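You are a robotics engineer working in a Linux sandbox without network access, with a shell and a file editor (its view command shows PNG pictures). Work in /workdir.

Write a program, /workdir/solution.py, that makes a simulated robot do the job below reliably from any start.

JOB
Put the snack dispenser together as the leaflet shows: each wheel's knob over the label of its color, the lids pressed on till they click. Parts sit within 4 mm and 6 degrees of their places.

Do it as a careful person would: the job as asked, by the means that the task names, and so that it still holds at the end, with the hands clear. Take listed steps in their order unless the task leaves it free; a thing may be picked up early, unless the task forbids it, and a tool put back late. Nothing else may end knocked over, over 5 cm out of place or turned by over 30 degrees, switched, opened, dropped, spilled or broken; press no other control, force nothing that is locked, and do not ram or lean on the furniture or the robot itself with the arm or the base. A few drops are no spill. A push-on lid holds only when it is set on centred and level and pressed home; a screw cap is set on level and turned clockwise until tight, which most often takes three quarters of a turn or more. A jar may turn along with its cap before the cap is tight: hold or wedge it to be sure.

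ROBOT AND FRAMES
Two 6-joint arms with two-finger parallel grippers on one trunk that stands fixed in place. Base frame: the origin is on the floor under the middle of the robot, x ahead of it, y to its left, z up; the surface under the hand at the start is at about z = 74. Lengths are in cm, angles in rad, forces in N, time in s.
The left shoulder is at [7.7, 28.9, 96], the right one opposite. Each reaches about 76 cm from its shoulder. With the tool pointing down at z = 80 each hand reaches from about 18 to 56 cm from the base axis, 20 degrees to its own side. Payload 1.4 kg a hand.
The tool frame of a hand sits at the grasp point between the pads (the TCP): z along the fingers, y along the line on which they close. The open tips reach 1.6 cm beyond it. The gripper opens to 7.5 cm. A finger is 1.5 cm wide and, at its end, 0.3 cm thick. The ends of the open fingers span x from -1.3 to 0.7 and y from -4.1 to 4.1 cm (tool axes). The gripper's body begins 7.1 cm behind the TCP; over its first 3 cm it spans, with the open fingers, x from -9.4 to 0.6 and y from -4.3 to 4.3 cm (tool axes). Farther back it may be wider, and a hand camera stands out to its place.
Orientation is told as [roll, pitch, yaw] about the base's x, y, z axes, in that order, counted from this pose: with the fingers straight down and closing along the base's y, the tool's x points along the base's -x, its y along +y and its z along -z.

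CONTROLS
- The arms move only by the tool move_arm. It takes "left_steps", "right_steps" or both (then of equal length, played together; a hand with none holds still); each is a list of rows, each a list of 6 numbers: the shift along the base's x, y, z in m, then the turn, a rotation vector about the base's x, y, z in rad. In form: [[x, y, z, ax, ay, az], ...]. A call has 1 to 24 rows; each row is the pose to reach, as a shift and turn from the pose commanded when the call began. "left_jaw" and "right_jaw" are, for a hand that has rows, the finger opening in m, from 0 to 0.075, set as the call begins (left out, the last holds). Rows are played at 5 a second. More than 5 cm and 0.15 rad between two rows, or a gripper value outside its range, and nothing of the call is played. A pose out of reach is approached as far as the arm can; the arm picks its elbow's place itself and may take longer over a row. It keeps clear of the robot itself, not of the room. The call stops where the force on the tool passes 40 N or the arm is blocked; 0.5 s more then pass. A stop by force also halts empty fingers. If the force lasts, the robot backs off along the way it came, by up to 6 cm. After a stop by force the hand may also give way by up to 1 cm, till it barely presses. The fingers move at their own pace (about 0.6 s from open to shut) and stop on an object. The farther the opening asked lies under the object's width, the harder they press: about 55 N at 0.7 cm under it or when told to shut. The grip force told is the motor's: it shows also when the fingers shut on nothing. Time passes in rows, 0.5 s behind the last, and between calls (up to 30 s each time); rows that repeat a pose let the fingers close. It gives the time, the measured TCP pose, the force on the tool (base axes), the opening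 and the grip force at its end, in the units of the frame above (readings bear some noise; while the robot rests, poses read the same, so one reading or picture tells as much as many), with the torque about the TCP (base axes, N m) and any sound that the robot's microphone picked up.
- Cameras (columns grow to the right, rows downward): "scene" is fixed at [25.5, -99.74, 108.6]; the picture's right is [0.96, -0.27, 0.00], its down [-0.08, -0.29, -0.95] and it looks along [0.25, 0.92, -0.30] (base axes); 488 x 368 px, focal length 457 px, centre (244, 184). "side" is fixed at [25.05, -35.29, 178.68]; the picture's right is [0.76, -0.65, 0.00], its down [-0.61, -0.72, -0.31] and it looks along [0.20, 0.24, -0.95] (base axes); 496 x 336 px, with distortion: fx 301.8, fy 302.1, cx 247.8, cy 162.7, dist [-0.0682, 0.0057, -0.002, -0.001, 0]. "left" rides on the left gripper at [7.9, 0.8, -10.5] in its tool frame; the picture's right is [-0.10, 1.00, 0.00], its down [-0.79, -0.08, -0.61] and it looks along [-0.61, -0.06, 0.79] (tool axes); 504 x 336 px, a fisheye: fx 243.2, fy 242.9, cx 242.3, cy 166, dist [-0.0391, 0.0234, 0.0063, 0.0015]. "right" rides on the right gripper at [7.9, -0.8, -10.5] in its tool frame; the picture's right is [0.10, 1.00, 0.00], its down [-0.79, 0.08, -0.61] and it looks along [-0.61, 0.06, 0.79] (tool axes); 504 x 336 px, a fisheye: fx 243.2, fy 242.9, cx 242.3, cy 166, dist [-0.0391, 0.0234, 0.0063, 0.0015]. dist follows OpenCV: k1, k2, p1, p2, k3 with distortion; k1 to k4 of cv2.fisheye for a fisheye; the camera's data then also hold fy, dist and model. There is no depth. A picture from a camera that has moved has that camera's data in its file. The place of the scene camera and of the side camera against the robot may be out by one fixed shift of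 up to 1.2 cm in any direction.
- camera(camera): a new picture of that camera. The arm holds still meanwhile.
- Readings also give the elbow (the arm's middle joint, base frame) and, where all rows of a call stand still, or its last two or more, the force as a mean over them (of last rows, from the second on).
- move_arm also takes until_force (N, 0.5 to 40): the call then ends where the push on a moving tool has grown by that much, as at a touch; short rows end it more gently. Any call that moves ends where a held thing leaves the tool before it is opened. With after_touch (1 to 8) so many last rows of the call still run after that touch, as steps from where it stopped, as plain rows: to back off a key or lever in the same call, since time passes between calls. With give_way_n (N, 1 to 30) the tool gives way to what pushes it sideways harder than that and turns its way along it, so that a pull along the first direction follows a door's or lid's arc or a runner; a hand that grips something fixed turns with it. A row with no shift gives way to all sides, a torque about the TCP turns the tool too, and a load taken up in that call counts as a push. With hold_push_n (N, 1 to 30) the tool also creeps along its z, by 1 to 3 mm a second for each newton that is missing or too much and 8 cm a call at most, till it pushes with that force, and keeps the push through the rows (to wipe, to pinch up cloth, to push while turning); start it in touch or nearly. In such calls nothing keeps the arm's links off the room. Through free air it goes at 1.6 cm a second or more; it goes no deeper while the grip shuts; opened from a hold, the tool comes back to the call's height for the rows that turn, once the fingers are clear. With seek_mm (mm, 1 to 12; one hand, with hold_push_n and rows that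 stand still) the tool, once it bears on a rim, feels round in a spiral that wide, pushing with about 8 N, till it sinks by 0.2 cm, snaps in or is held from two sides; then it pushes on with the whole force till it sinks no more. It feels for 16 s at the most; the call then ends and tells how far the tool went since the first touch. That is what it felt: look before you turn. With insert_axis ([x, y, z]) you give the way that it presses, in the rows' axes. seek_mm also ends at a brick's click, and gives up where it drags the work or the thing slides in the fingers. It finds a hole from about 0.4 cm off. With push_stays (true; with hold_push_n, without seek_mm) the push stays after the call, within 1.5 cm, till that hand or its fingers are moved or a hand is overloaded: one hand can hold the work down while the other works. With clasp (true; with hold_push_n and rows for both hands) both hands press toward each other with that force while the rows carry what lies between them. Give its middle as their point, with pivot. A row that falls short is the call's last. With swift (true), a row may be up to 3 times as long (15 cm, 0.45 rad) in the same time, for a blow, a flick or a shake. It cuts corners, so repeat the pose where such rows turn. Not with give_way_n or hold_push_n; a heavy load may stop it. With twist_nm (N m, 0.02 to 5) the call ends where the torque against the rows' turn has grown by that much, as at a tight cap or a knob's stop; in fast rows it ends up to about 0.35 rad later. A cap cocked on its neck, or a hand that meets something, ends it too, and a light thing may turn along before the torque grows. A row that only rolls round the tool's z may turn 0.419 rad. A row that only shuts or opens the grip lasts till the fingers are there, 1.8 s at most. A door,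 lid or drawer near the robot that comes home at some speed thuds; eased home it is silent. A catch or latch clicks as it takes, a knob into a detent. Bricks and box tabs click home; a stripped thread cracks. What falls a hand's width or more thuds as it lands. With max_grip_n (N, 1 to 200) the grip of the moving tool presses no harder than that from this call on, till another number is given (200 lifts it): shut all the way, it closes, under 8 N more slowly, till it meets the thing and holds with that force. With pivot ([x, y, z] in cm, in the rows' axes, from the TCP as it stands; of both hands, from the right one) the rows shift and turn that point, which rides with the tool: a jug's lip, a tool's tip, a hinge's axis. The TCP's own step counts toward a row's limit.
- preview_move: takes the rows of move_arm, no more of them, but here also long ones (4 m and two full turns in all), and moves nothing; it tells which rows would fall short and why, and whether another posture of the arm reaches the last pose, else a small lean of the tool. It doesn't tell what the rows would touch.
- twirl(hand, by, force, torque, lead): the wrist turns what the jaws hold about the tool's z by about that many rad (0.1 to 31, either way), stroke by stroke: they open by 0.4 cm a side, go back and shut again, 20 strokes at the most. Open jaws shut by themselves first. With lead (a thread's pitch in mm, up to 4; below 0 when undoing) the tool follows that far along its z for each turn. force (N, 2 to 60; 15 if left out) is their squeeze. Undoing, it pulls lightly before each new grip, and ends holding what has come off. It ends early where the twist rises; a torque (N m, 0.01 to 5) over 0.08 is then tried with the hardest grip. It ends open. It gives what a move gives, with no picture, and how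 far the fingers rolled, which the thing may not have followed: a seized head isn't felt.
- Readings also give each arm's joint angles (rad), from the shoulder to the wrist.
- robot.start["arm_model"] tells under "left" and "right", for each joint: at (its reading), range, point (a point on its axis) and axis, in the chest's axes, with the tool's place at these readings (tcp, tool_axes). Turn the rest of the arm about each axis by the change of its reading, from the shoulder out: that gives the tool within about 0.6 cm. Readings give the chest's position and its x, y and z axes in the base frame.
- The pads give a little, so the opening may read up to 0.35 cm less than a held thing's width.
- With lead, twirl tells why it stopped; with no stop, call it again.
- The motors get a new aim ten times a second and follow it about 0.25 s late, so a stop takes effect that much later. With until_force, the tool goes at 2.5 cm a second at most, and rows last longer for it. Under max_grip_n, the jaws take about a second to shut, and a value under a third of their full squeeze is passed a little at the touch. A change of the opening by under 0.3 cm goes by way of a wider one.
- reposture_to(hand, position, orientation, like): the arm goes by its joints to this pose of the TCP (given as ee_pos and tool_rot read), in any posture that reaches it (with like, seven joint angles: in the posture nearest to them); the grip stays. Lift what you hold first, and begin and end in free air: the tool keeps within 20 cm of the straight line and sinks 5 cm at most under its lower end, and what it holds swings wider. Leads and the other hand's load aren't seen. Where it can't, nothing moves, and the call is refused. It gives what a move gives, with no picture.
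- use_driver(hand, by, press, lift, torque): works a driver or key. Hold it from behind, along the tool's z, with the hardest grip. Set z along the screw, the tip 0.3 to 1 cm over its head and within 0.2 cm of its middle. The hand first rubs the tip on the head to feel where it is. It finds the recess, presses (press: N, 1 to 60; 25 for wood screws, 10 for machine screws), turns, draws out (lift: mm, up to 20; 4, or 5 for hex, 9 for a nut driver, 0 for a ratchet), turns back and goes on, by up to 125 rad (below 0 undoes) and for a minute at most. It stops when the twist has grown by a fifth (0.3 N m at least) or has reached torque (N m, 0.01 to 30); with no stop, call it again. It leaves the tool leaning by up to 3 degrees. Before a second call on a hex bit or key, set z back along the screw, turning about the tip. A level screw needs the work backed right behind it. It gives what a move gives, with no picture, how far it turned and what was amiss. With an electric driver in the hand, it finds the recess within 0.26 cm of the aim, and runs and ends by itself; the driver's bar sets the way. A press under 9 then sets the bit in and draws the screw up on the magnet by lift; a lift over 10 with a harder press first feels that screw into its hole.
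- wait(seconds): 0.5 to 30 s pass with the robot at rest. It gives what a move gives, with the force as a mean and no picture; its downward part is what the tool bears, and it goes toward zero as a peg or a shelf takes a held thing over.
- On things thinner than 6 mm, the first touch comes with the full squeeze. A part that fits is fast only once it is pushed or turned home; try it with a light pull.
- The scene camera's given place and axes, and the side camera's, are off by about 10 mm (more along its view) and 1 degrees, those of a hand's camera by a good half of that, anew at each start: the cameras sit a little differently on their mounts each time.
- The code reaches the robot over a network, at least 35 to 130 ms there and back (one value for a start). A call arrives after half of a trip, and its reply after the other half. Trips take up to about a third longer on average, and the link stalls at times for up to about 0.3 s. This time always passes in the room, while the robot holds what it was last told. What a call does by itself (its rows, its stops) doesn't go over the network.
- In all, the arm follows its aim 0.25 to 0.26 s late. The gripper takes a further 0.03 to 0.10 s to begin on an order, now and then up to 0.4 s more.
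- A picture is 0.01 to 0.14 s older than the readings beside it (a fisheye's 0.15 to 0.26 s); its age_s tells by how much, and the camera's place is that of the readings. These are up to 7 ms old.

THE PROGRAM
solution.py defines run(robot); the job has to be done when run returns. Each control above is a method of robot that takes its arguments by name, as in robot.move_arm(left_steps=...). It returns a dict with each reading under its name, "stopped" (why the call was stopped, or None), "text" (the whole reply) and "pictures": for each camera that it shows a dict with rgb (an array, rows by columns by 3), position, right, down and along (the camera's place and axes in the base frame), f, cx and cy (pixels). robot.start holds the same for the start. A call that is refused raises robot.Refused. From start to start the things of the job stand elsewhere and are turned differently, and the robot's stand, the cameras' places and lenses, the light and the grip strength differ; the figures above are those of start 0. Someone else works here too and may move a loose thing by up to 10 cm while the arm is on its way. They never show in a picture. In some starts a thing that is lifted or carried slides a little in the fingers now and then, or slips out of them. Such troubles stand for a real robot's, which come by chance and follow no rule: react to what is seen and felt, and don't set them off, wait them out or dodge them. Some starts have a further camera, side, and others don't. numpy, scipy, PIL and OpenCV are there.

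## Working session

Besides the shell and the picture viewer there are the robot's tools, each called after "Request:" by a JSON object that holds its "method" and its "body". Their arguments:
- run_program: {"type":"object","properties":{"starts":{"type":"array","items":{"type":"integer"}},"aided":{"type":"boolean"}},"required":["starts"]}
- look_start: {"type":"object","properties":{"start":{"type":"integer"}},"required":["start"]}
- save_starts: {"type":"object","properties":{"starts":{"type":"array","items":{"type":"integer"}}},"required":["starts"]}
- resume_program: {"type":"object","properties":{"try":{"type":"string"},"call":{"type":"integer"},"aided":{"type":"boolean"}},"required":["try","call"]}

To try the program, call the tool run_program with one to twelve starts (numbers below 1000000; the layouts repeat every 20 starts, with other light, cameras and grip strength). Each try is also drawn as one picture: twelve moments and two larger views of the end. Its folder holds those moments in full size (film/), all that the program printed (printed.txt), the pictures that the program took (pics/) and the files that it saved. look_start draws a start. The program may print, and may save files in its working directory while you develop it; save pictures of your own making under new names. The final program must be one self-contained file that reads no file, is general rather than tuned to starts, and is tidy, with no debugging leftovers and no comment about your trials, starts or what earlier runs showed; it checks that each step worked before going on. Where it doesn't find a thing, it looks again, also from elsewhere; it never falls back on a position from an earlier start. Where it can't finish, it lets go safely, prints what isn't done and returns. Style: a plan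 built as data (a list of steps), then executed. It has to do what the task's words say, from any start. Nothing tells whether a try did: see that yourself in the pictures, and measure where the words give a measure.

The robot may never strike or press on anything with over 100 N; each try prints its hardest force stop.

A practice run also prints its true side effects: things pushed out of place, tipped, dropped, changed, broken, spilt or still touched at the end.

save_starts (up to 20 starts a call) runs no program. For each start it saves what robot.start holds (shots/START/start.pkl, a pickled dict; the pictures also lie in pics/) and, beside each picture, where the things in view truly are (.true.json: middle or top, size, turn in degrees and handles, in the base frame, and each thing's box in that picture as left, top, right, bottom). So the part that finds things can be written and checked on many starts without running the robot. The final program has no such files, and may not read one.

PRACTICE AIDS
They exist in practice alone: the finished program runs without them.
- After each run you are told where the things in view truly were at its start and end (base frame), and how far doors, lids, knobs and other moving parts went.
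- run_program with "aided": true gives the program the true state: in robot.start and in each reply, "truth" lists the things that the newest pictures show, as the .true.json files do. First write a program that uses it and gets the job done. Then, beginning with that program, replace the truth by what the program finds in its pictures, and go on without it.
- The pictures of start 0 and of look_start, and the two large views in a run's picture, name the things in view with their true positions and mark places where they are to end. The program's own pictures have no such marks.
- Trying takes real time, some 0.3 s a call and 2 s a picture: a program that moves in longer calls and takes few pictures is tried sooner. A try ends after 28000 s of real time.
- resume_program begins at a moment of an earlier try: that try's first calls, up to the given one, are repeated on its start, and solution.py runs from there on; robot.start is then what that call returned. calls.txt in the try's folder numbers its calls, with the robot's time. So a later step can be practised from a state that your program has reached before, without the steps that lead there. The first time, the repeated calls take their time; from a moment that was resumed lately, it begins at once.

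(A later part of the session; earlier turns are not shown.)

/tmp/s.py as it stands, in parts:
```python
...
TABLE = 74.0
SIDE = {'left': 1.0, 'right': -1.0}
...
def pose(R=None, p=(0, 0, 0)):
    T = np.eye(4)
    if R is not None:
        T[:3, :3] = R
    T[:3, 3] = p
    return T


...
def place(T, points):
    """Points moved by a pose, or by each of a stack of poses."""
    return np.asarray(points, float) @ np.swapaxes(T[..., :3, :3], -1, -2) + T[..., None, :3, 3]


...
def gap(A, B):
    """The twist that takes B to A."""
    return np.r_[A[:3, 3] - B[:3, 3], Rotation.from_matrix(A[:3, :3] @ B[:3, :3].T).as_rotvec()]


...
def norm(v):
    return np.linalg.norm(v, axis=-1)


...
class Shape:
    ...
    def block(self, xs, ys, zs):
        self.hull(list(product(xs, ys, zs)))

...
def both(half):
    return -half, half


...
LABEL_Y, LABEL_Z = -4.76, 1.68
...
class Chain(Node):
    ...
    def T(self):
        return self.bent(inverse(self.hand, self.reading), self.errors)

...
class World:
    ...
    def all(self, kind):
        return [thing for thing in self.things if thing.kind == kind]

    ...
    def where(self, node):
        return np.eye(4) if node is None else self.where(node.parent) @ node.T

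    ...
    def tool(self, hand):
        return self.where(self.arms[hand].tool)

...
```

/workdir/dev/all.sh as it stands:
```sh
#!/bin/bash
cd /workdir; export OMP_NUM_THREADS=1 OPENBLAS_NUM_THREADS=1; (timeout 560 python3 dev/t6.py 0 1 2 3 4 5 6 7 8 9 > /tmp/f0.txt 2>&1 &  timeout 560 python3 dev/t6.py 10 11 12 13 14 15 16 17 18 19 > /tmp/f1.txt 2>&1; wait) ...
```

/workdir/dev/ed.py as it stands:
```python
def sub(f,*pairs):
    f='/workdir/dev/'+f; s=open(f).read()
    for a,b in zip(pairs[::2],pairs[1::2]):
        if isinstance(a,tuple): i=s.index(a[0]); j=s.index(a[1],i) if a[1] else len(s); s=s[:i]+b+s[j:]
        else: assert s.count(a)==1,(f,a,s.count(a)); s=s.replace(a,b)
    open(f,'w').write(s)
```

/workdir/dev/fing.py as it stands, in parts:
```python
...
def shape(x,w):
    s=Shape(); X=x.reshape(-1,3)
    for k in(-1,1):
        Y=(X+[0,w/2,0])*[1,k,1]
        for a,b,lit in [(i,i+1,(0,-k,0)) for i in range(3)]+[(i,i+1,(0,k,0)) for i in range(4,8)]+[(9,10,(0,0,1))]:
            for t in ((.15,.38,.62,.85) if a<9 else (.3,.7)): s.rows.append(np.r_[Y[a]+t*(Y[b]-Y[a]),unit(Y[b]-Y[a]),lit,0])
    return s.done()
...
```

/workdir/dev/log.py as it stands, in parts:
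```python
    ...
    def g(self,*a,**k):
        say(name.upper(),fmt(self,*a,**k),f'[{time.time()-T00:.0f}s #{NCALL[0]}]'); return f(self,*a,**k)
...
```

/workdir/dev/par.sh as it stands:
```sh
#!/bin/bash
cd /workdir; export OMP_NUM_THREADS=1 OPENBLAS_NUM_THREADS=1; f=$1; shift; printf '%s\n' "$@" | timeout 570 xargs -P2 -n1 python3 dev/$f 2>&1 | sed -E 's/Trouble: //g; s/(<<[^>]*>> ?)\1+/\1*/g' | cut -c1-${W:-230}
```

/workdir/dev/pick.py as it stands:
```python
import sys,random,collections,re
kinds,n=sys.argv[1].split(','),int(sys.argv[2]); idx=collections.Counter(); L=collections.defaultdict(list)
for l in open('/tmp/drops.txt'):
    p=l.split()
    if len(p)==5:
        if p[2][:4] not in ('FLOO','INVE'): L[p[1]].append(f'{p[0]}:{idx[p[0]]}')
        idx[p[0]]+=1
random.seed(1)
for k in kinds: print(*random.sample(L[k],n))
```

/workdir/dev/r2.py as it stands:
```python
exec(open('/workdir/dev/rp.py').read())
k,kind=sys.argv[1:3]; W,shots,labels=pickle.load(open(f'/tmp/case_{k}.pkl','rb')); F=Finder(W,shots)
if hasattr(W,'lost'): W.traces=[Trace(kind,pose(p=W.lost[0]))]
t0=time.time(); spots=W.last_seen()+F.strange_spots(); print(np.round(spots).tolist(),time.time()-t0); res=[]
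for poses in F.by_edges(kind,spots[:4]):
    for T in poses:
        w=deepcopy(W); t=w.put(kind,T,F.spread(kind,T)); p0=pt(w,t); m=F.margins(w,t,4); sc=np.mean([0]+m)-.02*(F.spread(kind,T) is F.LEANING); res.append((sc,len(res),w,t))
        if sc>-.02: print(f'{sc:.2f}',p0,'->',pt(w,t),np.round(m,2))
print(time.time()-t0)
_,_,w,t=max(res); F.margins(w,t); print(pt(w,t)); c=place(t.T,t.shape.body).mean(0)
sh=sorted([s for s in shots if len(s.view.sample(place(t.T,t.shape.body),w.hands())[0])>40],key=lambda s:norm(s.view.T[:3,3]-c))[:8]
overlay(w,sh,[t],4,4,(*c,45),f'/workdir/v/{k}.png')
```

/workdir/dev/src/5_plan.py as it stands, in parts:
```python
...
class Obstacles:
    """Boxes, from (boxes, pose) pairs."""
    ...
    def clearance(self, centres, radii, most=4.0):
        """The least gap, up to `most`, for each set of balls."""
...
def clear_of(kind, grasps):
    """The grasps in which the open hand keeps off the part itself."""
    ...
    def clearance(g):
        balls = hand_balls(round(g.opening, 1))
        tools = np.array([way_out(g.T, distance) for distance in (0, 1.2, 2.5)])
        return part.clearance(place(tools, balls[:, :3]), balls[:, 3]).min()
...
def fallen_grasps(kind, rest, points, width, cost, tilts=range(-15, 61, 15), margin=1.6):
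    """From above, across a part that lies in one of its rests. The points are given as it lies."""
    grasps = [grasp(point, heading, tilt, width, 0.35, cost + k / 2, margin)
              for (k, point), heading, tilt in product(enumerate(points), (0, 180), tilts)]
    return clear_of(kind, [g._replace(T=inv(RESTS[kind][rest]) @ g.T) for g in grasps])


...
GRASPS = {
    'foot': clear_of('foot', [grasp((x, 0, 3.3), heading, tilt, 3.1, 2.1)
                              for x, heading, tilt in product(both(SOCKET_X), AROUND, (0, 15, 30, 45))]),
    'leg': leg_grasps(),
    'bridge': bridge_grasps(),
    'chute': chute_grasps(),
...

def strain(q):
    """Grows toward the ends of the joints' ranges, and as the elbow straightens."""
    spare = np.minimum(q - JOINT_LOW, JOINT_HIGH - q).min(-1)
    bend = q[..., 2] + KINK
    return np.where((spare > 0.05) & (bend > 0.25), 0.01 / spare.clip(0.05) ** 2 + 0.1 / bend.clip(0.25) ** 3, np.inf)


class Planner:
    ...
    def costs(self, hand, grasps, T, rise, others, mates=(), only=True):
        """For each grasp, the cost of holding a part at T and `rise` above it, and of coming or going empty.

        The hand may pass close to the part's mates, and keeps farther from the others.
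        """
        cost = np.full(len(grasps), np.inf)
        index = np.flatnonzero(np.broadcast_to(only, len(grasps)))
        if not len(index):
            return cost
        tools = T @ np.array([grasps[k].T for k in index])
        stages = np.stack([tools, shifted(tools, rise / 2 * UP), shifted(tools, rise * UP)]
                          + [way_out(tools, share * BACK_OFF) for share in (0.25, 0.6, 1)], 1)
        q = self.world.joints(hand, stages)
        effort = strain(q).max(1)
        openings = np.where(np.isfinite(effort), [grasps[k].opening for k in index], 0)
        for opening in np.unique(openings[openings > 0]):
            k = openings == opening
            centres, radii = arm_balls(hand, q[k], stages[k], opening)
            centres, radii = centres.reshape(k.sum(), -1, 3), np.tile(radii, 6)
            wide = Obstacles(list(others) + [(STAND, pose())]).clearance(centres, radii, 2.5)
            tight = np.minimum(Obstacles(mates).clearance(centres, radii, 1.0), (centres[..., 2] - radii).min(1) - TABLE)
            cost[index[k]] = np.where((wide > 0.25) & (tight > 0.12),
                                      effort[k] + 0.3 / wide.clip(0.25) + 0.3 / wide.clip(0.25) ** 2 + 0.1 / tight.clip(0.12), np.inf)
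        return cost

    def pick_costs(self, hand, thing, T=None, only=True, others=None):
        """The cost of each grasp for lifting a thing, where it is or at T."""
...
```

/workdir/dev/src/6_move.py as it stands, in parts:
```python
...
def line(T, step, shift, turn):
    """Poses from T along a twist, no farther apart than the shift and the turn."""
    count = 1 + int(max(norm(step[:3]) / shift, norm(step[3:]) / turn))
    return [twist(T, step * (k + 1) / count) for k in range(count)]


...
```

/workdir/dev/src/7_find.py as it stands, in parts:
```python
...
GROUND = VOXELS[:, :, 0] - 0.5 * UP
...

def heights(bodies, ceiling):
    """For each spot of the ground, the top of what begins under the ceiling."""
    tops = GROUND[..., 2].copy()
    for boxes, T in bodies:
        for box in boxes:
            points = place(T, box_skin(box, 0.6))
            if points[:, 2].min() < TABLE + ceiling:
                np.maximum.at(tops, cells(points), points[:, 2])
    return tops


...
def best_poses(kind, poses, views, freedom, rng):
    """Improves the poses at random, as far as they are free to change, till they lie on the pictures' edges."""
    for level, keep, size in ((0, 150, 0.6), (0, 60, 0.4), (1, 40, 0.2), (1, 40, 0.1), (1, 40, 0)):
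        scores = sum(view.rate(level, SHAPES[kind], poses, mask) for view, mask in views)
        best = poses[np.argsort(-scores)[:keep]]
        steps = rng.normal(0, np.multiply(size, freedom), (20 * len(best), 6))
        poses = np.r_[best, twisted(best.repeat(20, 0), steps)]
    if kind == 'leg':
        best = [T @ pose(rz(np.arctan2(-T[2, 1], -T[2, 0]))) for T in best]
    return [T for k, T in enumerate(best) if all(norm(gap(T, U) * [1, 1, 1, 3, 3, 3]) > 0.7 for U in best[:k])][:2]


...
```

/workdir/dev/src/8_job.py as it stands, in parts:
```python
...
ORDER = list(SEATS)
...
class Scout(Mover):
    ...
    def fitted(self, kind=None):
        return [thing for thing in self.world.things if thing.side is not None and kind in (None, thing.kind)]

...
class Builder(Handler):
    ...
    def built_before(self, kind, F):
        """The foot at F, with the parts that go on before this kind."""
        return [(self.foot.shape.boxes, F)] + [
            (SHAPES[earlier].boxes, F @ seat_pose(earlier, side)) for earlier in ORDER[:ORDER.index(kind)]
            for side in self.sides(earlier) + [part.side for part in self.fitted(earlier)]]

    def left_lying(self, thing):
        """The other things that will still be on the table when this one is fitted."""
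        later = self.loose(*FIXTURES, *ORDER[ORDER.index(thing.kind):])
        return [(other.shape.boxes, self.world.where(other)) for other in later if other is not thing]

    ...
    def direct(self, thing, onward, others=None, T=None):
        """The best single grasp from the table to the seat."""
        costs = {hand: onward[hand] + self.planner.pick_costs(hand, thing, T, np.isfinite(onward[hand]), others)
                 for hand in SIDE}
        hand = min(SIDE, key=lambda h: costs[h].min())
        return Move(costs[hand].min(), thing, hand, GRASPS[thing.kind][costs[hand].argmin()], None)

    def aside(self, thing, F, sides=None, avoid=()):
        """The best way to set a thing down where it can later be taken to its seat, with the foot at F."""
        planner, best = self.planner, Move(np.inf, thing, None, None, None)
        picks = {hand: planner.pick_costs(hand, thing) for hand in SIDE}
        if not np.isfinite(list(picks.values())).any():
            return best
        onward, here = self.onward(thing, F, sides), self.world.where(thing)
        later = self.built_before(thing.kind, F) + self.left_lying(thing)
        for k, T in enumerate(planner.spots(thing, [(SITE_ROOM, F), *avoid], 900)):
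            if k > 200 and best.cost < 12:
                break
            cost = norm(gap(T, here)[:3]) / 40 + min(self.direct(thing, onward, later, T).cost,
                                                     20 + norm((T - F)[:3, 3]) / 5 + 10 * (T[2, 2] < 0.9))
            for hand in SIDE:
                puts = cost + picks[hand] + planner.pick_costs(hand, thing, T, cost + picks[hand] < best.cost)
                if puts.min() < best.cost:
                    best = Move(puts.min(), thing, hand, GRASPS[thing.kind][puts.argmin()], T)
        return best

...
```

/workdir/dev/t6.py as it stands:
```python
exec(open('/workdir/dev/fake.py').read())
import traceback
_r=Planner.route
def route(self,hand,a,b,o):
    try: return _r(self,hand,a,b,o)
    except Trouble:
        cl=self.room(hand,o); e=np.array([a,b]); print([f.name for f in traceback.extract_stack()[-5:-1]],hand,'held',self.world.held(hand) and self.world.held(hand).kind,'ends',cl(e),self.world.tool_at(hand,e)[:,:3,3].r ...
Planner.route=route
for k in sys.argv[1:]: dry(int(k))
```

```bash
cd /workdir/dev; cp -r src /tmp/src_bak5; python3 - <<'E'
from ed import sub
sub('src/8_job.py',
"""            cost = norm(gap(T, here)[:3]) / 40 + min(self.direct(thing, onward, later, T).cost,
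                                                     20 + norm((T - F)[:3, 3]) / 5 + 10 * (T[2, 2] < 0.9))
""",
"""            cost = self.direct(thing, onward, later, T).cost
            if cost > 20 and best.cost > 20:
                cost = min(cost, 20 + norm((T - F)[:3, 3]) / 5 + self.righting_cost(thing, T))
            cost += norm(gap(T, here)[:3]) / 40
""",
"""    def aside(self, thing, F, sides=None, avoid=()):
""",
'''    def righting_cost(self, thing, T):
        """How hard it is to get a grasp by which a thing that lies at T can be stood up."""
        if T[2, 2] > 0.9:
            return 0
        upright = np.array([g.T[2, 2] < -0.1 for g in GRASPS[thing.kind]])
        return 10 + min(20, *[self.planner.pick_costs(hand, thing, T, upright).min() for hand in SIDE])

    def aside(self, thing, F, sides=None, avoid=()):
''')
E
cat lib.py; ./par.sh t11.py 6:40 16:34 10:39 $(python3 pick.py canister 9)
```

```text
import pickle,glob,time,sys,os
exec(''.join(open(f).read() for f in sorted(glob.glob('/workdir/dev/src/[1-9]*.py'))))
exec(open('/workdir/dev/tools.py').read())
6 OK 19s #40 canister lie2 (56,5) canL69p>T canR60 PUSHcanl4:lie2(59,7) <<the canister had to be pushed clear>> PUSHcanl11:lie2(64,17) <<the canister had to be pushed clear>> canL40x>TL canL28p>T
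16 OK 20s #34 canister lie2 (53,0) canL40 PUSHcanl11:lie2(56,-10) <<the canister had to be pushed clear>> PUSHcanl4:lie2(57,-14) <<the canister had to be pushed clear>> canR40x>TL canL35p>T
10 UNDONE 6s sim56 #39 canister lie1 (55,9) canL40 <<no way to get at the canister>> *<<no way to get at the canister>>
14 OK 1s #45 canister up (43,15) canL20
2 OK 13s #49 canister lean[-0.___1.__-0.2]@4 (38,-6) canR32p>T
1 OK 7s #45 canister up (55,-18) canR30p
6 OK 1s #50 canister up (53,9) canL40
2 UNDONE 8s sim85 #45 canister lie1 (61,26) canL40 PUSHcanl7:lie1(64,25) <<the canister had to be pushed clear>> PUSHcanl22:lie1@5(65,4) <<the canister had to be pushed clear>> <<no way to get at the canister>> *<<no way to get at
12 OK 7s #26 canister up (42,29) oraL45p>T oraL37 greL44 canL60 canL50
13 OK 17s #1 canister up (53,25) fooL15>(51,4,-45) fooR30>(43,-0,-85) legR30 legR20 briL30 chuL40 chuL20 oraL0>T oraL37 greL30>T greR37 canL50
12 OK 1s #43 canister up (51,26) canL60
16 OK 24s #34 canister lie2 (53,0) canL40 PUSHcanl11:lie2(56,-10) <<the canister had to be pushed clear>> PUSHcanl4:lie2(57,-14) <<the canister had to be pushed clear>> canR40x>TL canL35p>T
```

```bash
cd /workdir; export OMP_NUM_THREADS=1 OPENBLAS_NUM_THREADS=1; (for k in a b; do python3 dev/r2.py $k leg; done > /tmp/o1.txt 2>&1 & for k in c d; do python3 dev/r2.py $k leg; done > /tmp/o2.txt 2>&1; wait); cut -c1-200 /tmp/o1.txt /tmp/o2.txt; cat dev/r1.py dev/r3.py
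```

```text
[[57.0, -11.0, 74.0], [55.0, -17.0, 76.0], [53.0, -25.0, 76.0], [77.0, -19.0, 76.0], [64.0, -65.0, 76.0]] 3.8915748596191406
0.05 leg(53.1,-25.4,75.0 z[0.24 0.97 0.  ]) -> leg(52.9,-25.4,75.0 z[0.27 0.96 0.  ]) [ 0.09  0.12  0.07 -0.04]
0.07 leg(55.6,-15.3,75.0 z[-0.25 -0.97  0.  ]) -> leg(55.6,-15.2,75.0 z[-0.25 -0.97  0.  ]) [ 0.05  0.17  0.16 -0.02]
-0.02 leg(53.5,-23.0,75.3 z[0.07 0.98 0.19]) -> leg(53.3,-23.1,75.4 z[0.1  0.98 0.17]) [ 0.06  0.06  0.01 -0.13]
0.03 leg(53.7,-14.8,77.2 z[-0.03 -0.97 -0.23]) -> leg(53.8,-14.8,77.0 z[-0.04 -0.97 -0.23]) [ 0.05 -0.07  0.12  0.12]
0.02 leg(55.0,-15.2,76.1 z[-0.2  -0.98 -0.09]) -> leg(54.9,-14.9,75.9 z[-0.21 -0.98 -0.04]) [ 0.05  0.15  0.13 -0.11]
0.03 leg(54.4,-15.2,76.5 z[-0.05 -0.97 -0.23]) -> leg(54.2,-15.0,76.6 z[-0.05 -0.98 -0.21]) [ 0.04 -0.05  0.11  0.16]
0.07 leg(55.7,-15.3,75.0 z[-0.25 -0.97  0.  ]) -> leg(55.6,-15.2,75.0 z[-0.25 -0.97  0.  ]) [ 0.05  0.17  0.16 -0.02]
0.06 leg(55.7,-15.2,75.0 z[-0.24 -0.97  0.  ]) -> leg(55.6,-15.2,75.0 z[-0.25 -0.97  0.  ]) [ 0.04 -0.05  0.17  0.16]
-0.02 leg(52.9,-24.8,75.4 z[0.08 0.98 0.2 ]) -> leg(52.9,-25.0,75.2 z[0.14 0.98 0.16]) [ 0.06  0.04  0.03 -0.12]
-0.01 leg(53.8,-23.3,75.0 z[0.06 0.98 0.21]) -> leg(53.5,-23.2,75.2 z[0.09 0.98 0.18]) [ 0.06  0.08  0.02 -0.11]
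0.03 leg(54.3,-15.1,76.6 z[-0.06 -0.98 -0.21]) -> leg(54.2,-14.9,76.6 z[-0.06 -0.98 -0.2 ]) [ 0.05  0.15 -0.04  0.1 ]
0.04 leg(54.5,-15.2,76.5 z[-0.09 -0.98 -0.2 ]) -> leg(54.6,-14.8,76.3 z[-0.11 -0.98 -0.15]) [ 0.06  0.16  0.16 -0.06]
0.06 leg(53.1,-25.4,75.0 z[0.27 0.96 0.  ]) -> leg(53.0,-25.4,75.0 z[0.27 0.96 0.  ]) [0.09 0.1  0.08 0.06]
0.08 leg(55.8,-15.2,75.0 z[-0.25 -0.97  0.  ]) -> leg(55.7,-15.2,75.0 z[-0.25 -0.97  0.  ]) [ 0.05  0.18 -0.01  0.17]
-0.02 leg(53.1,-25.1,75.1 z[0.12 0.98 0.14]) -> leg(53.0,-25.1,75.1 z[0.17 0.98 0.1 ]) [ 0.01  0.1   0.05 -0.14]
0.02 leg(54.8,-15.2,76.0 z[-0.3  -0.95  0.1 ]) -> leg(54.9,-15.0,75.8 z[-0.28 -0.96  0.07]) [ 0.02  0.12  0.12 -0.07]
0.03 leg(53.7,-15.0,77.3 z[ 0.   -0.97 -0.25]) -> leg(53.8,-14.9,77.1 z[-0.03 -0.97 -0.24]) [ 0.04 -0.05  0.12  0.13]
0.03 leg(54.4,-15.2,76.7 z[-0.03 -0.97 -0.24]) -> leg(54.2,-15.0,76.7 z[-0.04 -0.97 -0.22]) [ 0.05 -0.05  0.16  0.12]
0.00 leg(81.8,-15.4,75.0 z[-0.05 -1.    0.  ]) -> leg(81.8,-15.4,75.0 z[-0.05 -1.    0.  ]) []
0.00 leg(81.8,-15.4,75.0 z[-0.05 -1.    0.  ]) -> leg(81.8,-15.4,75.0 z[-0.05 -1.    0.  ]) []
-0.00 leg(81.4,-21.7,82.9 z[ 0.14  0.99 -0.04]) -> leg(81.4,-22.1,82.9 z[ 0.15  0.99 -0.06]) [ 0.06 -0.    0.06 -0.04]
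-0.02 leg(81.6,-14.2,82.8 z[ 0.05 -1.   -0.04]) -> leg(81.6,-14.1,82.9 z[ 0.05 -1.   -0.07]) [ 0.03 -0.04 -0.02  0.04]
-0.01 leg(80.9,-14.0,83.1 z[ 0.08 -1.   -0.04]) -> leg(81.0,-14.1,83.2 z[ 0.08 -0.99 -0.07]) [ 0.03 -0.04 -0.02  0.06]
24.53225612640381
leg(55.8,-15.2,75.0 z[-0.26 -0.97  0.  ])
[[51.0, -8.0, 74.0], [49.0, -33.0, 76.0], [57.0, -30.0, 76.0], [59.0, 1.0, 76.0], [49.0, 13.0, 76.0]] 3.7455406188964844
0.11 leg(57.6,-30.7,75.0 z[-0.96 -0.29  0.  ]) -> leg(57.6,-30.8,75.0 z[-0.96 -0.26 -0.  ]) [0.25 0.09 0.08 0.13]
0.12 leg(57.5,-30.5,75.0 z[-0.95 -0.31  0.  ]) -> leg(57.6,-30.7,75.0 z[-0.96 -0.26 -0.  ]) [0.25 0.09 0.11 0.13]
0.00 leg(47.9,-33.1,75.2 z[ 0.97  0.2  -0.11]) -> leg(47.7,-33.2,75.0 z[ 0.97  0.23 -0.04]) [ 0.13 -0.2   0.09  0.08]
0.05 leg(50.1,-32.7,75.1 z[ 0.96  0.24 -0.11]) -> leg(50.0,-32.7,74.9 z[ 0.98  0.17 -0.1 ]) [ 0.17  0.09 -0.    0.1 ]
0.02 leg(48.0,-33.0,75.1 z[ 0.97  0.23 -0.08]) -> leg(47.7,-33.2,74.9 z[ 0.97  0.24 -0.02]) [ 0.14 -0.15  0.1   0.09]
0.06 leg(57.5,-30.0,75.7 z[-0.9  -0.39 -0.17]) -> leg(57.5,-30.2,75.3 z[-0.92 -0.36 -0.16]) [ 0.23 -0.06  0.13  0.11]
0.12 leg(57.6,-30.3,75.3 z[-0.94 -0.33 -0.11]) -> leg(57.7,-30.6,74.8 z[-0.96 -0.28 -0.05]) [0.24 0.09 0.18 0.16]
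0.11 leg(57.5,-30.4,75.5 z[-0.95 -0.3  -0.11]) -> leg(57.7,-30.7,74.9 z[-0.96 -0.28 -0.05]) [0.24 0.09 0.18 0.15]
0.03 leg(57.1,-29.5,76.4 z[-0.88 -0.41 -0.22]) -> leg(57.2,-29.8,76.0 z[-0.88 -0.41 -0.23]) [ 0.22 -0.1   0.12  0.03]
0.12 leg(57.5,-30.6,75.0 z[-0.95 -0.31  0.  ]) -> leg(57.6,-30.7,75.0 z[-0.96 -0.26 -0.  ]) [0.25 0.09 0.1  0.13]
0.11 leg(57.6,-30.6,75.0 z[-0.96 -0.29  0.  ]) -> leg(57.6,-30.7,75.0 z[-0.96 -0.26 -0.  ]) [0.25 0.09 0.09 0.14]
0.05 leg(47.9,-33.1,74.9 z[ 0.97  0.24 -0.06]) -> leg(47.8,-33.4,74.6 z[0.96 0.27 0.01]) [0.13 0.   0.11 0.1 ]
0.03 leg(49.7,-33.0,75.2 z[ 0.95  0.26 -0.19]) -> leg(49.6,-33.1,75.2 z[ 0.96  0.28 -0.09]) [0.11 0.02 0.04 0.08]
0.02 leg(57.0,-31.1,74.4 z[-0.97 -0.12  0.21]) -> leg(57.4,-31.2,74.2 z[-0.98 -0.19  0.1 ]) [ 0.17 -0.19  0.14  0.11]
0.04 leg(47.6,-32.9,75.5 z[ 0.97  0.23 -0.08]) -> leg(47.5,-33.0,75.2 z[ 0.97  0.23 -0.04]) [ 0.14 -0.05  0.1   0.09]
0.06 leg(57.4,-29.6,75.7 z[-0.89 -0.42 -0.18]) -> leg(57.5,-30.0,75.5 z[-0.91 -0.37 -0.17]) [ 0.22 -0.07  0.15  0.09]
0.05 leg(49.7,-33.3,74.7 z[ 0.95  0.32 -0.01]) -> leg(49.7,-33.2,74.4 z[0.97 0.26 0.01]) [0.13 0.07 0.05 0.08]
22.453460693359375
leg(57.6,-30.8,75.0 z[-0.97 -0.26 -0.  ])
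[[46.0, -10.0, 74.0], [38.0, -14.0, 76.0], [46.0, -13.0, 76.0], [67.0, -10.0, 76.0], [66.0, 3.0, 76.0]] 3.856166124343872
0.13 leg(46.4,-13.2,75.0 z[-0.98 -0.2   0.  ]) -> leg(46.3,-13.3,75.0 z[-0.98 -0.19 -0.  ]) [0.2  0.05 0.25 0.15]
0.07 leg(46.1,-14.4,77.3 z[-0.97 -0.11 -0.23]) -> leg(46.2,-14.3,76.6 z[-0.97 -0.07 -0.22]) [-0.03  0.13  0.12  0.21]
0.04 leg(46.1,-14.5,77.6 z[-0.96 -0.09 -0.27]) -> leg(46.1,-14.5,76.9 z[-0.97 -0.06 -0.25]) [ 0.11 -0.13  0.11  0.19]
0.00 leg(36.0,-15.7,75.5 z[0.98 0.18 0.05]) -> leg(36.1,-15.8,75.2 z[0.97 0.23 0.03]) [ 0.06 -0.02  0.14 -0.08]
0.13 leg(46.2,-13.4,75.0 z[-0.98 -0.19  0.  ]) -> leg(46.3,-13.4,75.0 z[-0.98 -0.19 -0.  ]) [0.2  0.05 0.25 0.15]
0.08 leg(46.1,-13.9,75.8 z[-0.98 -0.17 -0.02]) -> leg(46.2,-13.7,75.3 z[-0.99 -0.16 -0.05]) [ 0.19 -0.07  0.25  0.13]
0.06 leg(46.3,-14.7,76.3 z[-0.98 -0.01 -0.19]) -> leg(46.2,-14.3,76.2 z[-0.98 -0.09 -0.19]) [ 0.16 -0.13  0.13  0.23]
0.09 leg(46.0,-14.0,75.6 z[-0.98 -0.17 -0.03]) -> leg(46.2,-13.7,75.2 z[-0.99 -0.16 -0.05]) [ 0.2  -0.04  0.25  0.13]
0.07 leg(46.2,-14.7,76.4 z[-0.99 -0.05 -0.15]) -> leg(46.2,-14.3,76.2 z[-0.98 -0.09 -0.17]) [ 0.16 -0.07  0.13  0.23]
0.07 leg(46.3,-14.2,76.6 z[-0.98 -0.13 -0.16]) -> leg(46.3,-14.1,76.2 z[-0.98 -0.1  -0.17]) [ 0.16 -0.06  0.23  0.13]
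0.13 leg(46.2,-13.0,75.0 z[-0.98 -0.21  0.  ]) -> leg(46.3,-13.2,75.0 z[-0.98 -0.19 -0.  ]) [0.2  0.05 0.26 0.15]
0.04 leg(46.0,-14.8,77.4 z[-0.94  0.01 -0.34]) -> leg(46.1,-14.6,76.9 z[-0.96 -0.04 -0.27]) [ 0.11 -0.14  0.2   0.1 ]
0.03 leg(46.0,-15.2,77.3 z[-0.94  0.04 -0.33]) -> leg(46.0,-14.8,77.0 z[-0.96 -0.03 -0.27]) [ 0.11 -0.13  0.2   0.09]
0.00 leg(69.8,-21.2,75.0 z[-0.06  1.    0.  ]) -> leg(69.8,-21.2,75.0 z[-0.06  1.    0.  ]) []
0.00 leg(69.4,-18.9,75.0 z[-0.05  1.    0.  ]) -> leg(69.4,-18.9,75.0 z[-0.05  1.    0.  ]) []
0.00 leg(69.1,-11.5,75.0 z[ 0.04 -1.    0.  ]) -> leg(69.1,-11.5,75.0 z[ 0.04 -1.    0.  ]) []
-0.02 leg(70.6,-18.4,83.0 z[-0.05  1.   -0.01]) -> leg(70.6,-18.4,82.8 z[-0.04  1.   -0.  ]) [-0.06  0.01  0.01  0.04]
25.68658137321472
leg(46.3,-13.1,75.0 z[-0.98 -0.19 -0.  ])
[[38.0, -6.0, 74.0], [43.0, -10.0, 76.0], [42.0, -1.0, 76.0], [43.0, 9.0, 76.0], [43.0, -18.0, 76.0]] 3.4300031661987305
-0.00 leg(47.0,-4.1,75.0 z[0.03 1.   0.  ]) -> leg(47.0,-4.1,75.0 z[0.01 1.   0.  ]) [ 0.03  0.03 -0.07  0.  ]
-0.00 leg(47.0,0.3,75.0 z[ 0.01 -1.    0.  ]) -> leg(47.1,0.2,75.0 z[-0.01 -1.   -0.  ]) [ 0.   -0.07  0.04  0.01]
0.05 leg(41.2,-13.9,75.5 26) -> leg(41.2,-13.6,75.6 26) [0.11 0.11 0.07 0.08]
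0.05 leg(41.3,-14.0,75.6 74) -> leg(41.3,-13.9,75.6 75) [0.15 0.05 0.1  0.06]
-0.00 leg(47.0,0.3,75.0 z[ 0. -1.  0.]) -> leg(47.1,0.2,75.0 z[-0.01 -1.   -0.  ]) [ 0.   -0.07  0.04  0.02]
0.04 leg(41.1,-13.7,75.7 -11) -> leg(41.2,-13.4,75.6 -11) [0.05 0.04 0.11 0.08]
0.04 leg(41.1,-13.7,75.6 -29) -> leg(41.1,-13.5,75.6 -29) [0.08 0.1  0.07 0.07]
0.01 leg(40.2,-14.4,75.8 29) -> leg(40.8,-14.4,75.6 29) [ 0.12 -0.04  0.    0.07]
-0.01 leg(38.8,-7.6,76.3 z[-0.03 -1.   -0.02]) -> leg(38.7,-7.4,76.3 z[-0.02 -1.   -0.03]) [ 0.09 -0.01 -0.03 -0.02]
-0.00 leg(47.0,-4.0,75.0 z[0.04 1.   0.  ]) -> leg(47.0,-4.1,75.0 z[ 0.01  1.   -0.  ]) [ 0.04  0.03 -0.01 -0.07]
-0.00 leg(46.9,-4.1,75.0 z[0.07 1.   0.  ]) -> leg(47.0,-4.1,75.0 z[ 0.02  1.   -0.  ]) [ 0.04  0.03 -0.01 -0.06]
21.837324619293213
leg(41.2,-13.6,75.6 26)
exec(open('/workdir/dev/rp.py').read())
CASES={'a':('025_start206',155,16,(57,-11)),'b':('025_start301',206,16,(51,-8)),'c':('025_start303',177,16,(46,-10)),'d':('025_start302',206,16,(38,-6))}
for k in sys.argv[1:]:
    run,after,n,at=CASES[k]; s=Replay(run); s.queue=[(0,12)]; s.survey(); W=s.world
    print(' '.join(pt(W,t) for t in W.things)); labels=s.labels
    W.things=[t for t in W.things if t.kind in FIXTURES]; s.queue=[(after,n)]
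    try: s.survey()
    except Trouble as e: print(e)
    print(' '.join(pt(W,t) for t in W.things)); W.lost=[np.r_[at,TABLE]]
    for sh in s.last: sh.view.__dict__.pop('edge_maps',None); sh.view.__dict__.pop('tones',None)
    pickle.dump((W,s.last,labels),open(f'/tmp/case_{k}.pkl','wb'))
exec(open('/workdir/dev/rp.py').read())
W,shots,labels=pickle.load(open('/tmp/case_c.pkl','rb')); W.traces=[]
t=W.put('leg',pose(rz(np.arctan2(-.19,-.98)),(46.3,-13.3,74))@pose(ry(90*DEG),(0,0,.98)),variances(.1,1)); s=Replay('025_start303'); s.world=s.planner.world=W; s.labels=labels
print([np.sort(s.planner.pick_costs(h,t))[:3] for h in SIDE]); t0=time.time()
for m in sorted(s.pushes(t),key=COST)[:5]: print(m.cost,m.hand,m.to[:,:3,3].ravel(),m.to[0,:3,2])
print(time.time()-t0)
```

```bash
cd /workdir; dev/all.sh
```

```text
0 ok 39s sim652 e28 briR20>T fooR15>(46,-12,-135) fooR15>(43,-1,175) legR30 legR20 briR20 chuL40 chuL40>T chuL30 oraL15>T oraL39 greL12>T greL44 canL50 canL69p lidR30 lidR40
1 ok 38s sim611 e27 briR20>T fooR15>(43,-14,-126) fooR0>(42,-2,-176) legR30 legR20 briR20 chuL40 chuL30 oraL39 greL45x>T greR25 canL50 canR45p>T canL30 lidR30 lidR40
2 ok 30s sim600 e23 briL20>T fooR15>(43,-2,170) legR30 legR20 briL30 chuL40 chuL50>T chuL30 oraL15>T oraL45 greL19>T greL37 canL50 canL30 lidR30 lidR40
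3 ok 22s sim547 e19 fooR30>(51,1,-108) fooL30>(44,1,-78) legR30 legR20 briL30 chuL40 chuL10 oraL15>T oraL37 greL39 canL50 canL40 lidR40 lidR40
4 ok 34s sim562 e20 briL20>T fooL30>(40,5,180) legL30 legR20 briL20 chuL30 chuL10 oraL44 greL12>T greL44 canL20 canL30 lidR40 lidR30(nowatch)
5 ok 23s sim527 e27 legR40 legR20 briL30 chuL40 chuL30 oraL32>T oraL37 greL15>T greR37 canL50 canL50 lidR40 lidR40
6 ok 30s sim578 e33 briL20>T fooR30>(48,-4,155) legR40 legR20 briL30 chuL50 chuL30 canL30>T oraL47p>T oraL38 greL25 canL60 canL60>T canL40 lidR40 lidR40
7 ok 27s sim574 e24 briR30>T fooR15>(44,-2,-177) legR40 legR20 briR20 chuL40 chuR30 oraL15>T oraL37 greL12>T greL44 canL45p canL40 lidR40 lidR30
8 ok 27s sim600 e28 briR20>T fooL45>(44,-2,175) legR30 legR20 briR20 chuL50 chuL20 oraL49>T oraL32 greL0>T greL37 canL50 canL40 lidR40 lidR30
9 ok 27s sim621 e28 briR20>T fooR30>(48,9,-111) fooL15>(40,1,-81) legR30 legR30 briR20 chuL30 chuL20 oraL15>T oraL37 greL0>T greL44 canL60 canL45p>T canL30 lidR30 lidR40
10 ok 28s sim583 e21 briL10>T fooR15>(41,1,-174) legR30 legR20 briL20 chuL30 chuL20 oraL27>T oraL37 greL37 canL40 canL30 lidR30 lidR40
11 ok 33s sim619 e27 briL20>T fooR15>(42,0,-41) chuR50>T legR30 legR30 briL20 chuR30 chuL40>T chuL20 oraL15>T oraL38 greL39 canL40 canL45p>T canL20 lidR40 lidR40
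12 ok 25s sim544 e25 greR37>T legR30 legR20 briR30 chuR40 chuL30 canL20>T oraL45p>T oraL37 greL44 canL60 canL50 lidR40 lidR40
13 ok 32s sim610 e24 canL20>T fooL15>(51,4,-45) fooR30>(43,-0,-85) legR30 legR20 briL30 chuL40 chuL20 oraL0>T oraL37 greL15>T greR37 canL50 canL60 lidR40 lidR30
14 ok 28s sim577 e18 fooR15>(45,-6,-44) fooR30>(42,1,-24) legR30 legR20 briL20 chuR50 chuL30 oraL15>T oraL12 greL12>T greR37 canL40 canL40>T canL20 lidR40 lidR40
15 ok 34s sim602 e23 briL20>T fooL0>(36,-3,123) fooR15>(39,-0,143) legR20 legR20 briL20 chuR30 chuL20 oraL39 greL44 canL45p>T canL40 canL55p>T canL20 lidR30(nowatch) lidR40
16 ok 23s sim535 e25 chuL20>T fooL15>(51,4,-37) fooR30>(43,-1,-77) legR30 legR20 briR30 chuL40 chuL30 oraL23 greL44 canL50 canL60 lidR40 lidR40
17 ok 20s sim500 e23 legR30 legR20 briR10 chuL50 chuL70 oraR39 greR30>T greL44 canL60 canL55p lidR40 lidR40
18 ok 25s sim588 e31 briR20>T fooR30>(50,3,-111) fooL0>(43,3,-81) legR40 legR20 briR30 chuL30 chuL20 oraL44 greL25>T greL37 canL40 canL40 lidR40 lidR40
19 ok 25s sim582 e24 briR20>T fooL0>(40,-0,-29) legR30 legR20 briR20 chuL30 chuL20 oraL15>T oraR45 greL12 canL40 canL20 lidR30 lidR40
```

```bash
cd /workdir/dev; cat src/[1-9]*.py > /tmp/s.py; python3 lint.py /tmp/s.py; awk 'length>120{print FILENAME": "FNR": "$0}' src/*.py; cat lint.py
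```

```text
2347 lines; long: [(999, 126), (1090, 121), (1135, 121), (1137, 134), (1215, 123), (1237, 123), (1336, 125), (1443, 121), (1646, 122), (1703, 122), (1774, 121), (2072, 122)]
src/5_plan.py: 101:     return clear_of('chute', standing) + fallen_grasps('chute', 1, points, 5.2, 2) + fallen_grasps('chute', 2, points, 5.6, 2)
src/5_plan.py: 192: LINK_BALLS = np.array([[1, 0, 0, 5], [0.7, 0.3, 0, 4], [0.4, 0.6, 0, 4], [0, 1, 0, 4.5], [0, 0.5, 0.5, 4], [0, 0, 1, 4]])
src/5_plan.py: 237:             tight = np.minimum(Obstacles(mates).clearance(centres, radii, 1.0), (centres[..., 2] - radii).min(1) - TABLE)
src/5_plan.py: 239:                                       effort[k] + 0.3 / wide.clip(0.25) + 0.3 / wide.clip(0.25) ** 2 + 0.1 / tight.clip(0.12), np.inf)
src/5_plan.py: 317:         cubes = [np.c_[c - r, c + r] for c, r in zip(centres, radii) if r > 2] + [world.tool(other)[:3, 3, None] + both(4)]
src/5_plan.py: 339:             below = np.vstack([place(world.where(thing), thing.shape.body) for thing in world.things if thing is not held])
src/6_move.py: 28:         aims = [T for before, aim in zip([self.aims[hand], *aims], aims) for T in line(before, gap(aim, before), 4.8, 0.145)]
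src/7_find.py: 19:     return tuple(np.moveaxis(np.clip(np.round(points - GROUND[0, 0])[..., :2], 0, np.array(GROUND.shape[:2]) - 1), -1, 0)
src/7_find.py: 222:         patch = np.array(list(product(np.linspace(-3.4, 3.4, 12), LABEL_Y + np.linspace(-0.9, 0.9, 4), [LABEL_Z + 0.05])))
src/8_job.py: 46:         return self.world.all('foot') if into == 'foot' else [part for part in self.fitted(into) if part.side * side >= 0]
src/8_job.py: 117:         poses += [block.T @ pose(p=(x, 0, 0.4)) for block in self.world.all('block') for x in both(3.5) if kind == 'leg']
src/8_job.py: 415:             later = self.built_before(ORDER[min(ORDER.index(thing.kind) + 1, len(ORDER) - 1)], F) + self.left_lying(thing)
import ast,sys,builtins,symtable,re,collections
src=open(sys.argv[1]).read(); tree=ast.parse(src)
top=symtable.symtable(src,'s','exec'); G={s.get_name() for s in top.get_symbols() if s.is_assigned() or s.is_imported() or s.is_namespace()}|set(dir(builtins))
def walk(t):
    for s in t.get_symbols():
        if s.is_referenced() and s.is_global() and s.get_name() not in G: print('undefined',s.get_name(),'in',t.get_name())
    for c in t.get_children(): walk(c)
walk(top)
names=collections.Counter(n.id for n in ast.walk(tree) if isinstance(n,ast.Name) and isinstance(n.ctx,ast.Load))+collections.Counter(n.attr for n in ast.walk(tree) if isinstance(n,ast.Attribute) and isinstance(n.ctx,ast.Load))
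for g in G-set(dir(builtins)):
    if not names[g] and g!='run': print('unused global',g)
meths={n.name for c in ast.walk(tree) if isinstance(c,ast.ClassDef) for n in c.body if isinstance(n,ast.FunctionDef)}
for m in meths:
    if not names[m] and not m.startswith('__'): print('unused method',m)
stored={n.attr for n in ast.walk(tree) if isinstance(n,ast.Attribute) and isinstance(n.ctx,ast.Store)}|{t.id for c in ast.walk(tree) if isinstance(c,ast.ClassDef) for n in c.body if isinstance(n,ast.Assign) for t in n.targets if isinstance(t,ast.Name)}
for n in ast.walk(tree):
    if isinstance(n,ast.Attribute) and isinstance(n.value,ast.Name) and n.value.id in('self','world','planner','finder','builder') and n.attr not in meths|stored: print('no attr',n.value.id,n.attr,n.lineno)
for a in stored:
    if not names[a]: print('unused attr',a)
for f in ast.walk(tree):
    if isinstance(f,ast.FunctionDef):
        used={n.id for n in ast.walk(f) if isinstance(n,ast.Name)}
        for a in f.args.args:
            if a.arg not in used and a.arg not in('self','memo'): print('unused arg',a.arg,f.name)
L=src.split('\n'); print(len(L),'lines; long:',[(i+1,len(l)) for i,l in enumerate(L) if len(l)>120])
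```

```bash
cd /workdir/dev; python3 - <<'E'
from ed import sub
sub('src/5_plan.py',
"""    return clear_of('chute', standing) + fallen_grasps('chute', 1, points, 5.2, 2) + fallen_grasps('chute', 2, points, 5.6, 2)
""",
"""    lying = fallen_grasps('chute', 1, points, 5.2, 2) + fallen_grasps('chute', 2, points, 5.6, 2)
    return clear_of('chute', standing) + lying
""",
"""LINK_BALLS = np.array([[1, 0, 0, 5], [0.7, 0.3, 0, 4], [0.4, 0.6, 0, 4], [0, 1, 0, 4.5], [0, 0.5, 0.5, 4], [0, 0, 1, 4]])
""",
"""
# Balls that fill the forearm: their shares of the elbow and the two wrist joints, and their radii.
LINK_BALLS = np.array([[1, 0, 0, 5], [0.7, 0.3, 0, 4], [0.4, 0.6, 0, 4], [0, 1, 0, 4.5], [0, 0.5, 0.5, 4],
                       [0, 0, 1, 4]])
""",
("            tight = np.minimum(Obstacles(mates)","        return cost\n\n    def pick_costs"),
"""            tight = np.minimum(Obstacles(mates).clearance(centres, radii, 1.0), over_table(centres, radii))
            nearness = 0.3 / wide.clip(0.25) + 0.3 / wide.clip(0.25) ** 2 + 0.1 / tight.clip(0.12)
            cost[index[k]] = np.where((wide > 0.25) & (tight > 0.12), effort[k] + nearness, np.inf)
""",
"""def strain(q):""",
"""def over_table(centres, radii):
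    return (centres[..., 2] - radii).min(1) - TABLE


def strain(q):""",
"(centres[..., 2] - radii).min(1) - TABLE)\n        return clearance","over_table(centres, radii))\n        return clearance",
"""        cubes = [np.c_[c - r, c + r] for c, r in zip(centres, radii) if r > 2] + [world.tool(other)[:3, 3, None] + both(4)]
""",
"""        cubes = [np.c_[c - r, c + r] for c, r in zip(centres, radii) if r > 2]
        cubes.append(world.tool(other)[:3, 3, None] + both(4))
""",
"""            below = np.vstack([place(world.where(thing), thing.shape.body) for thing in world.things if thing is not held])
""",
"""            below = np.vstack([place(world.where(t), t.shape.body) for t in world.things if t is not held])
""")
sub('src/6_move.py',
"""        aims = [T for before, aim in zip([self.aims[hand], *aims], aims) for T in line(before, gap(aim, before), 4.8, 0.145)]
""",
"""        aims = [T for before, aim in zip([self.aims[hand], *aims], aims)
                for T in line(before, gap(aim, before), 4.8, 0.145)]
""")
sub('src/7_find.py',
("    return tuple(np.moveaxis(np.clip(np.round(points - GROUND","\n\ndef heights"),
"""    index = np.round(points - GROUND[0, 0])[..., :2].astype(int)
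    return tuple(np.moveaxis(index.clip(0, np.array(GROUND.shape[:2]) - 1), -1, 0))
""",
"""        patch = np.array(list(product(np.linspace(-3.4, 3.4, 12), LABEL_Y + np.linspace(-0.9, 0.9, 4), [LABEL_Z + 0.05])))
""",
"""        patch = np.array([(x, LABEL_Y + y, LABEL_Z + 0.05) for x in np.linspace(-3.4, 3.4, 12)
                          for y in np.linspace(-0.9, 0.9, 4)])
""")
sub('src/8_job.py',
"""        return self.world.all('foot') if into == 'foot' else [part for part in self.fitted(into) if part.side * side >= 0]
""",
"""        if into == 'foot':
            return self.world.all('foot')
        return [part for part in self.fitted(into) if part.side * side >= 0]
""",
"""        poses += [block.T @ pose(p=(x, 0, 0.4)) for block in self.world.all('block') for x in both(3.5) if kind == 'leg']
""",
"""        if kind == 'leg':
            poses += [block.T @ pose(p=(x, 0, 0.4)) for block in self.world.all('block') for x in both(3.5)]
""",
"""            later = self.built_before(ORDER[min(ORDER.index(thing.kind) + 1, len(ORDER) - 1)], F) + self.left_lying(thing)
""",
"""            following = ORDER[min(ORDER.index(thing.kind) + 1, len(ORDER) - 1)]
            later = self.built_before(following, F) + self.left_lying(thing)
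""")
E
cat src/[1-9]*.py > /tmp/s.py; python3 lint.py /tmp/s.py; ./mk.sh; cd ..; OMP_NUM_THREADS=1 python3 dev/t6.py 0
```

```text
2362 lines; long: []
0 ok 37s sim652 e28 briR20>T fooR15>(46,-12,-135) fooR15>(43,-1,175) legR30 legR20 briR20 chuL40 chuL40>T chuL30 oraL15>T oraL39 greL12>T greL44 canL50 canL69p lidR30 lidR40
```

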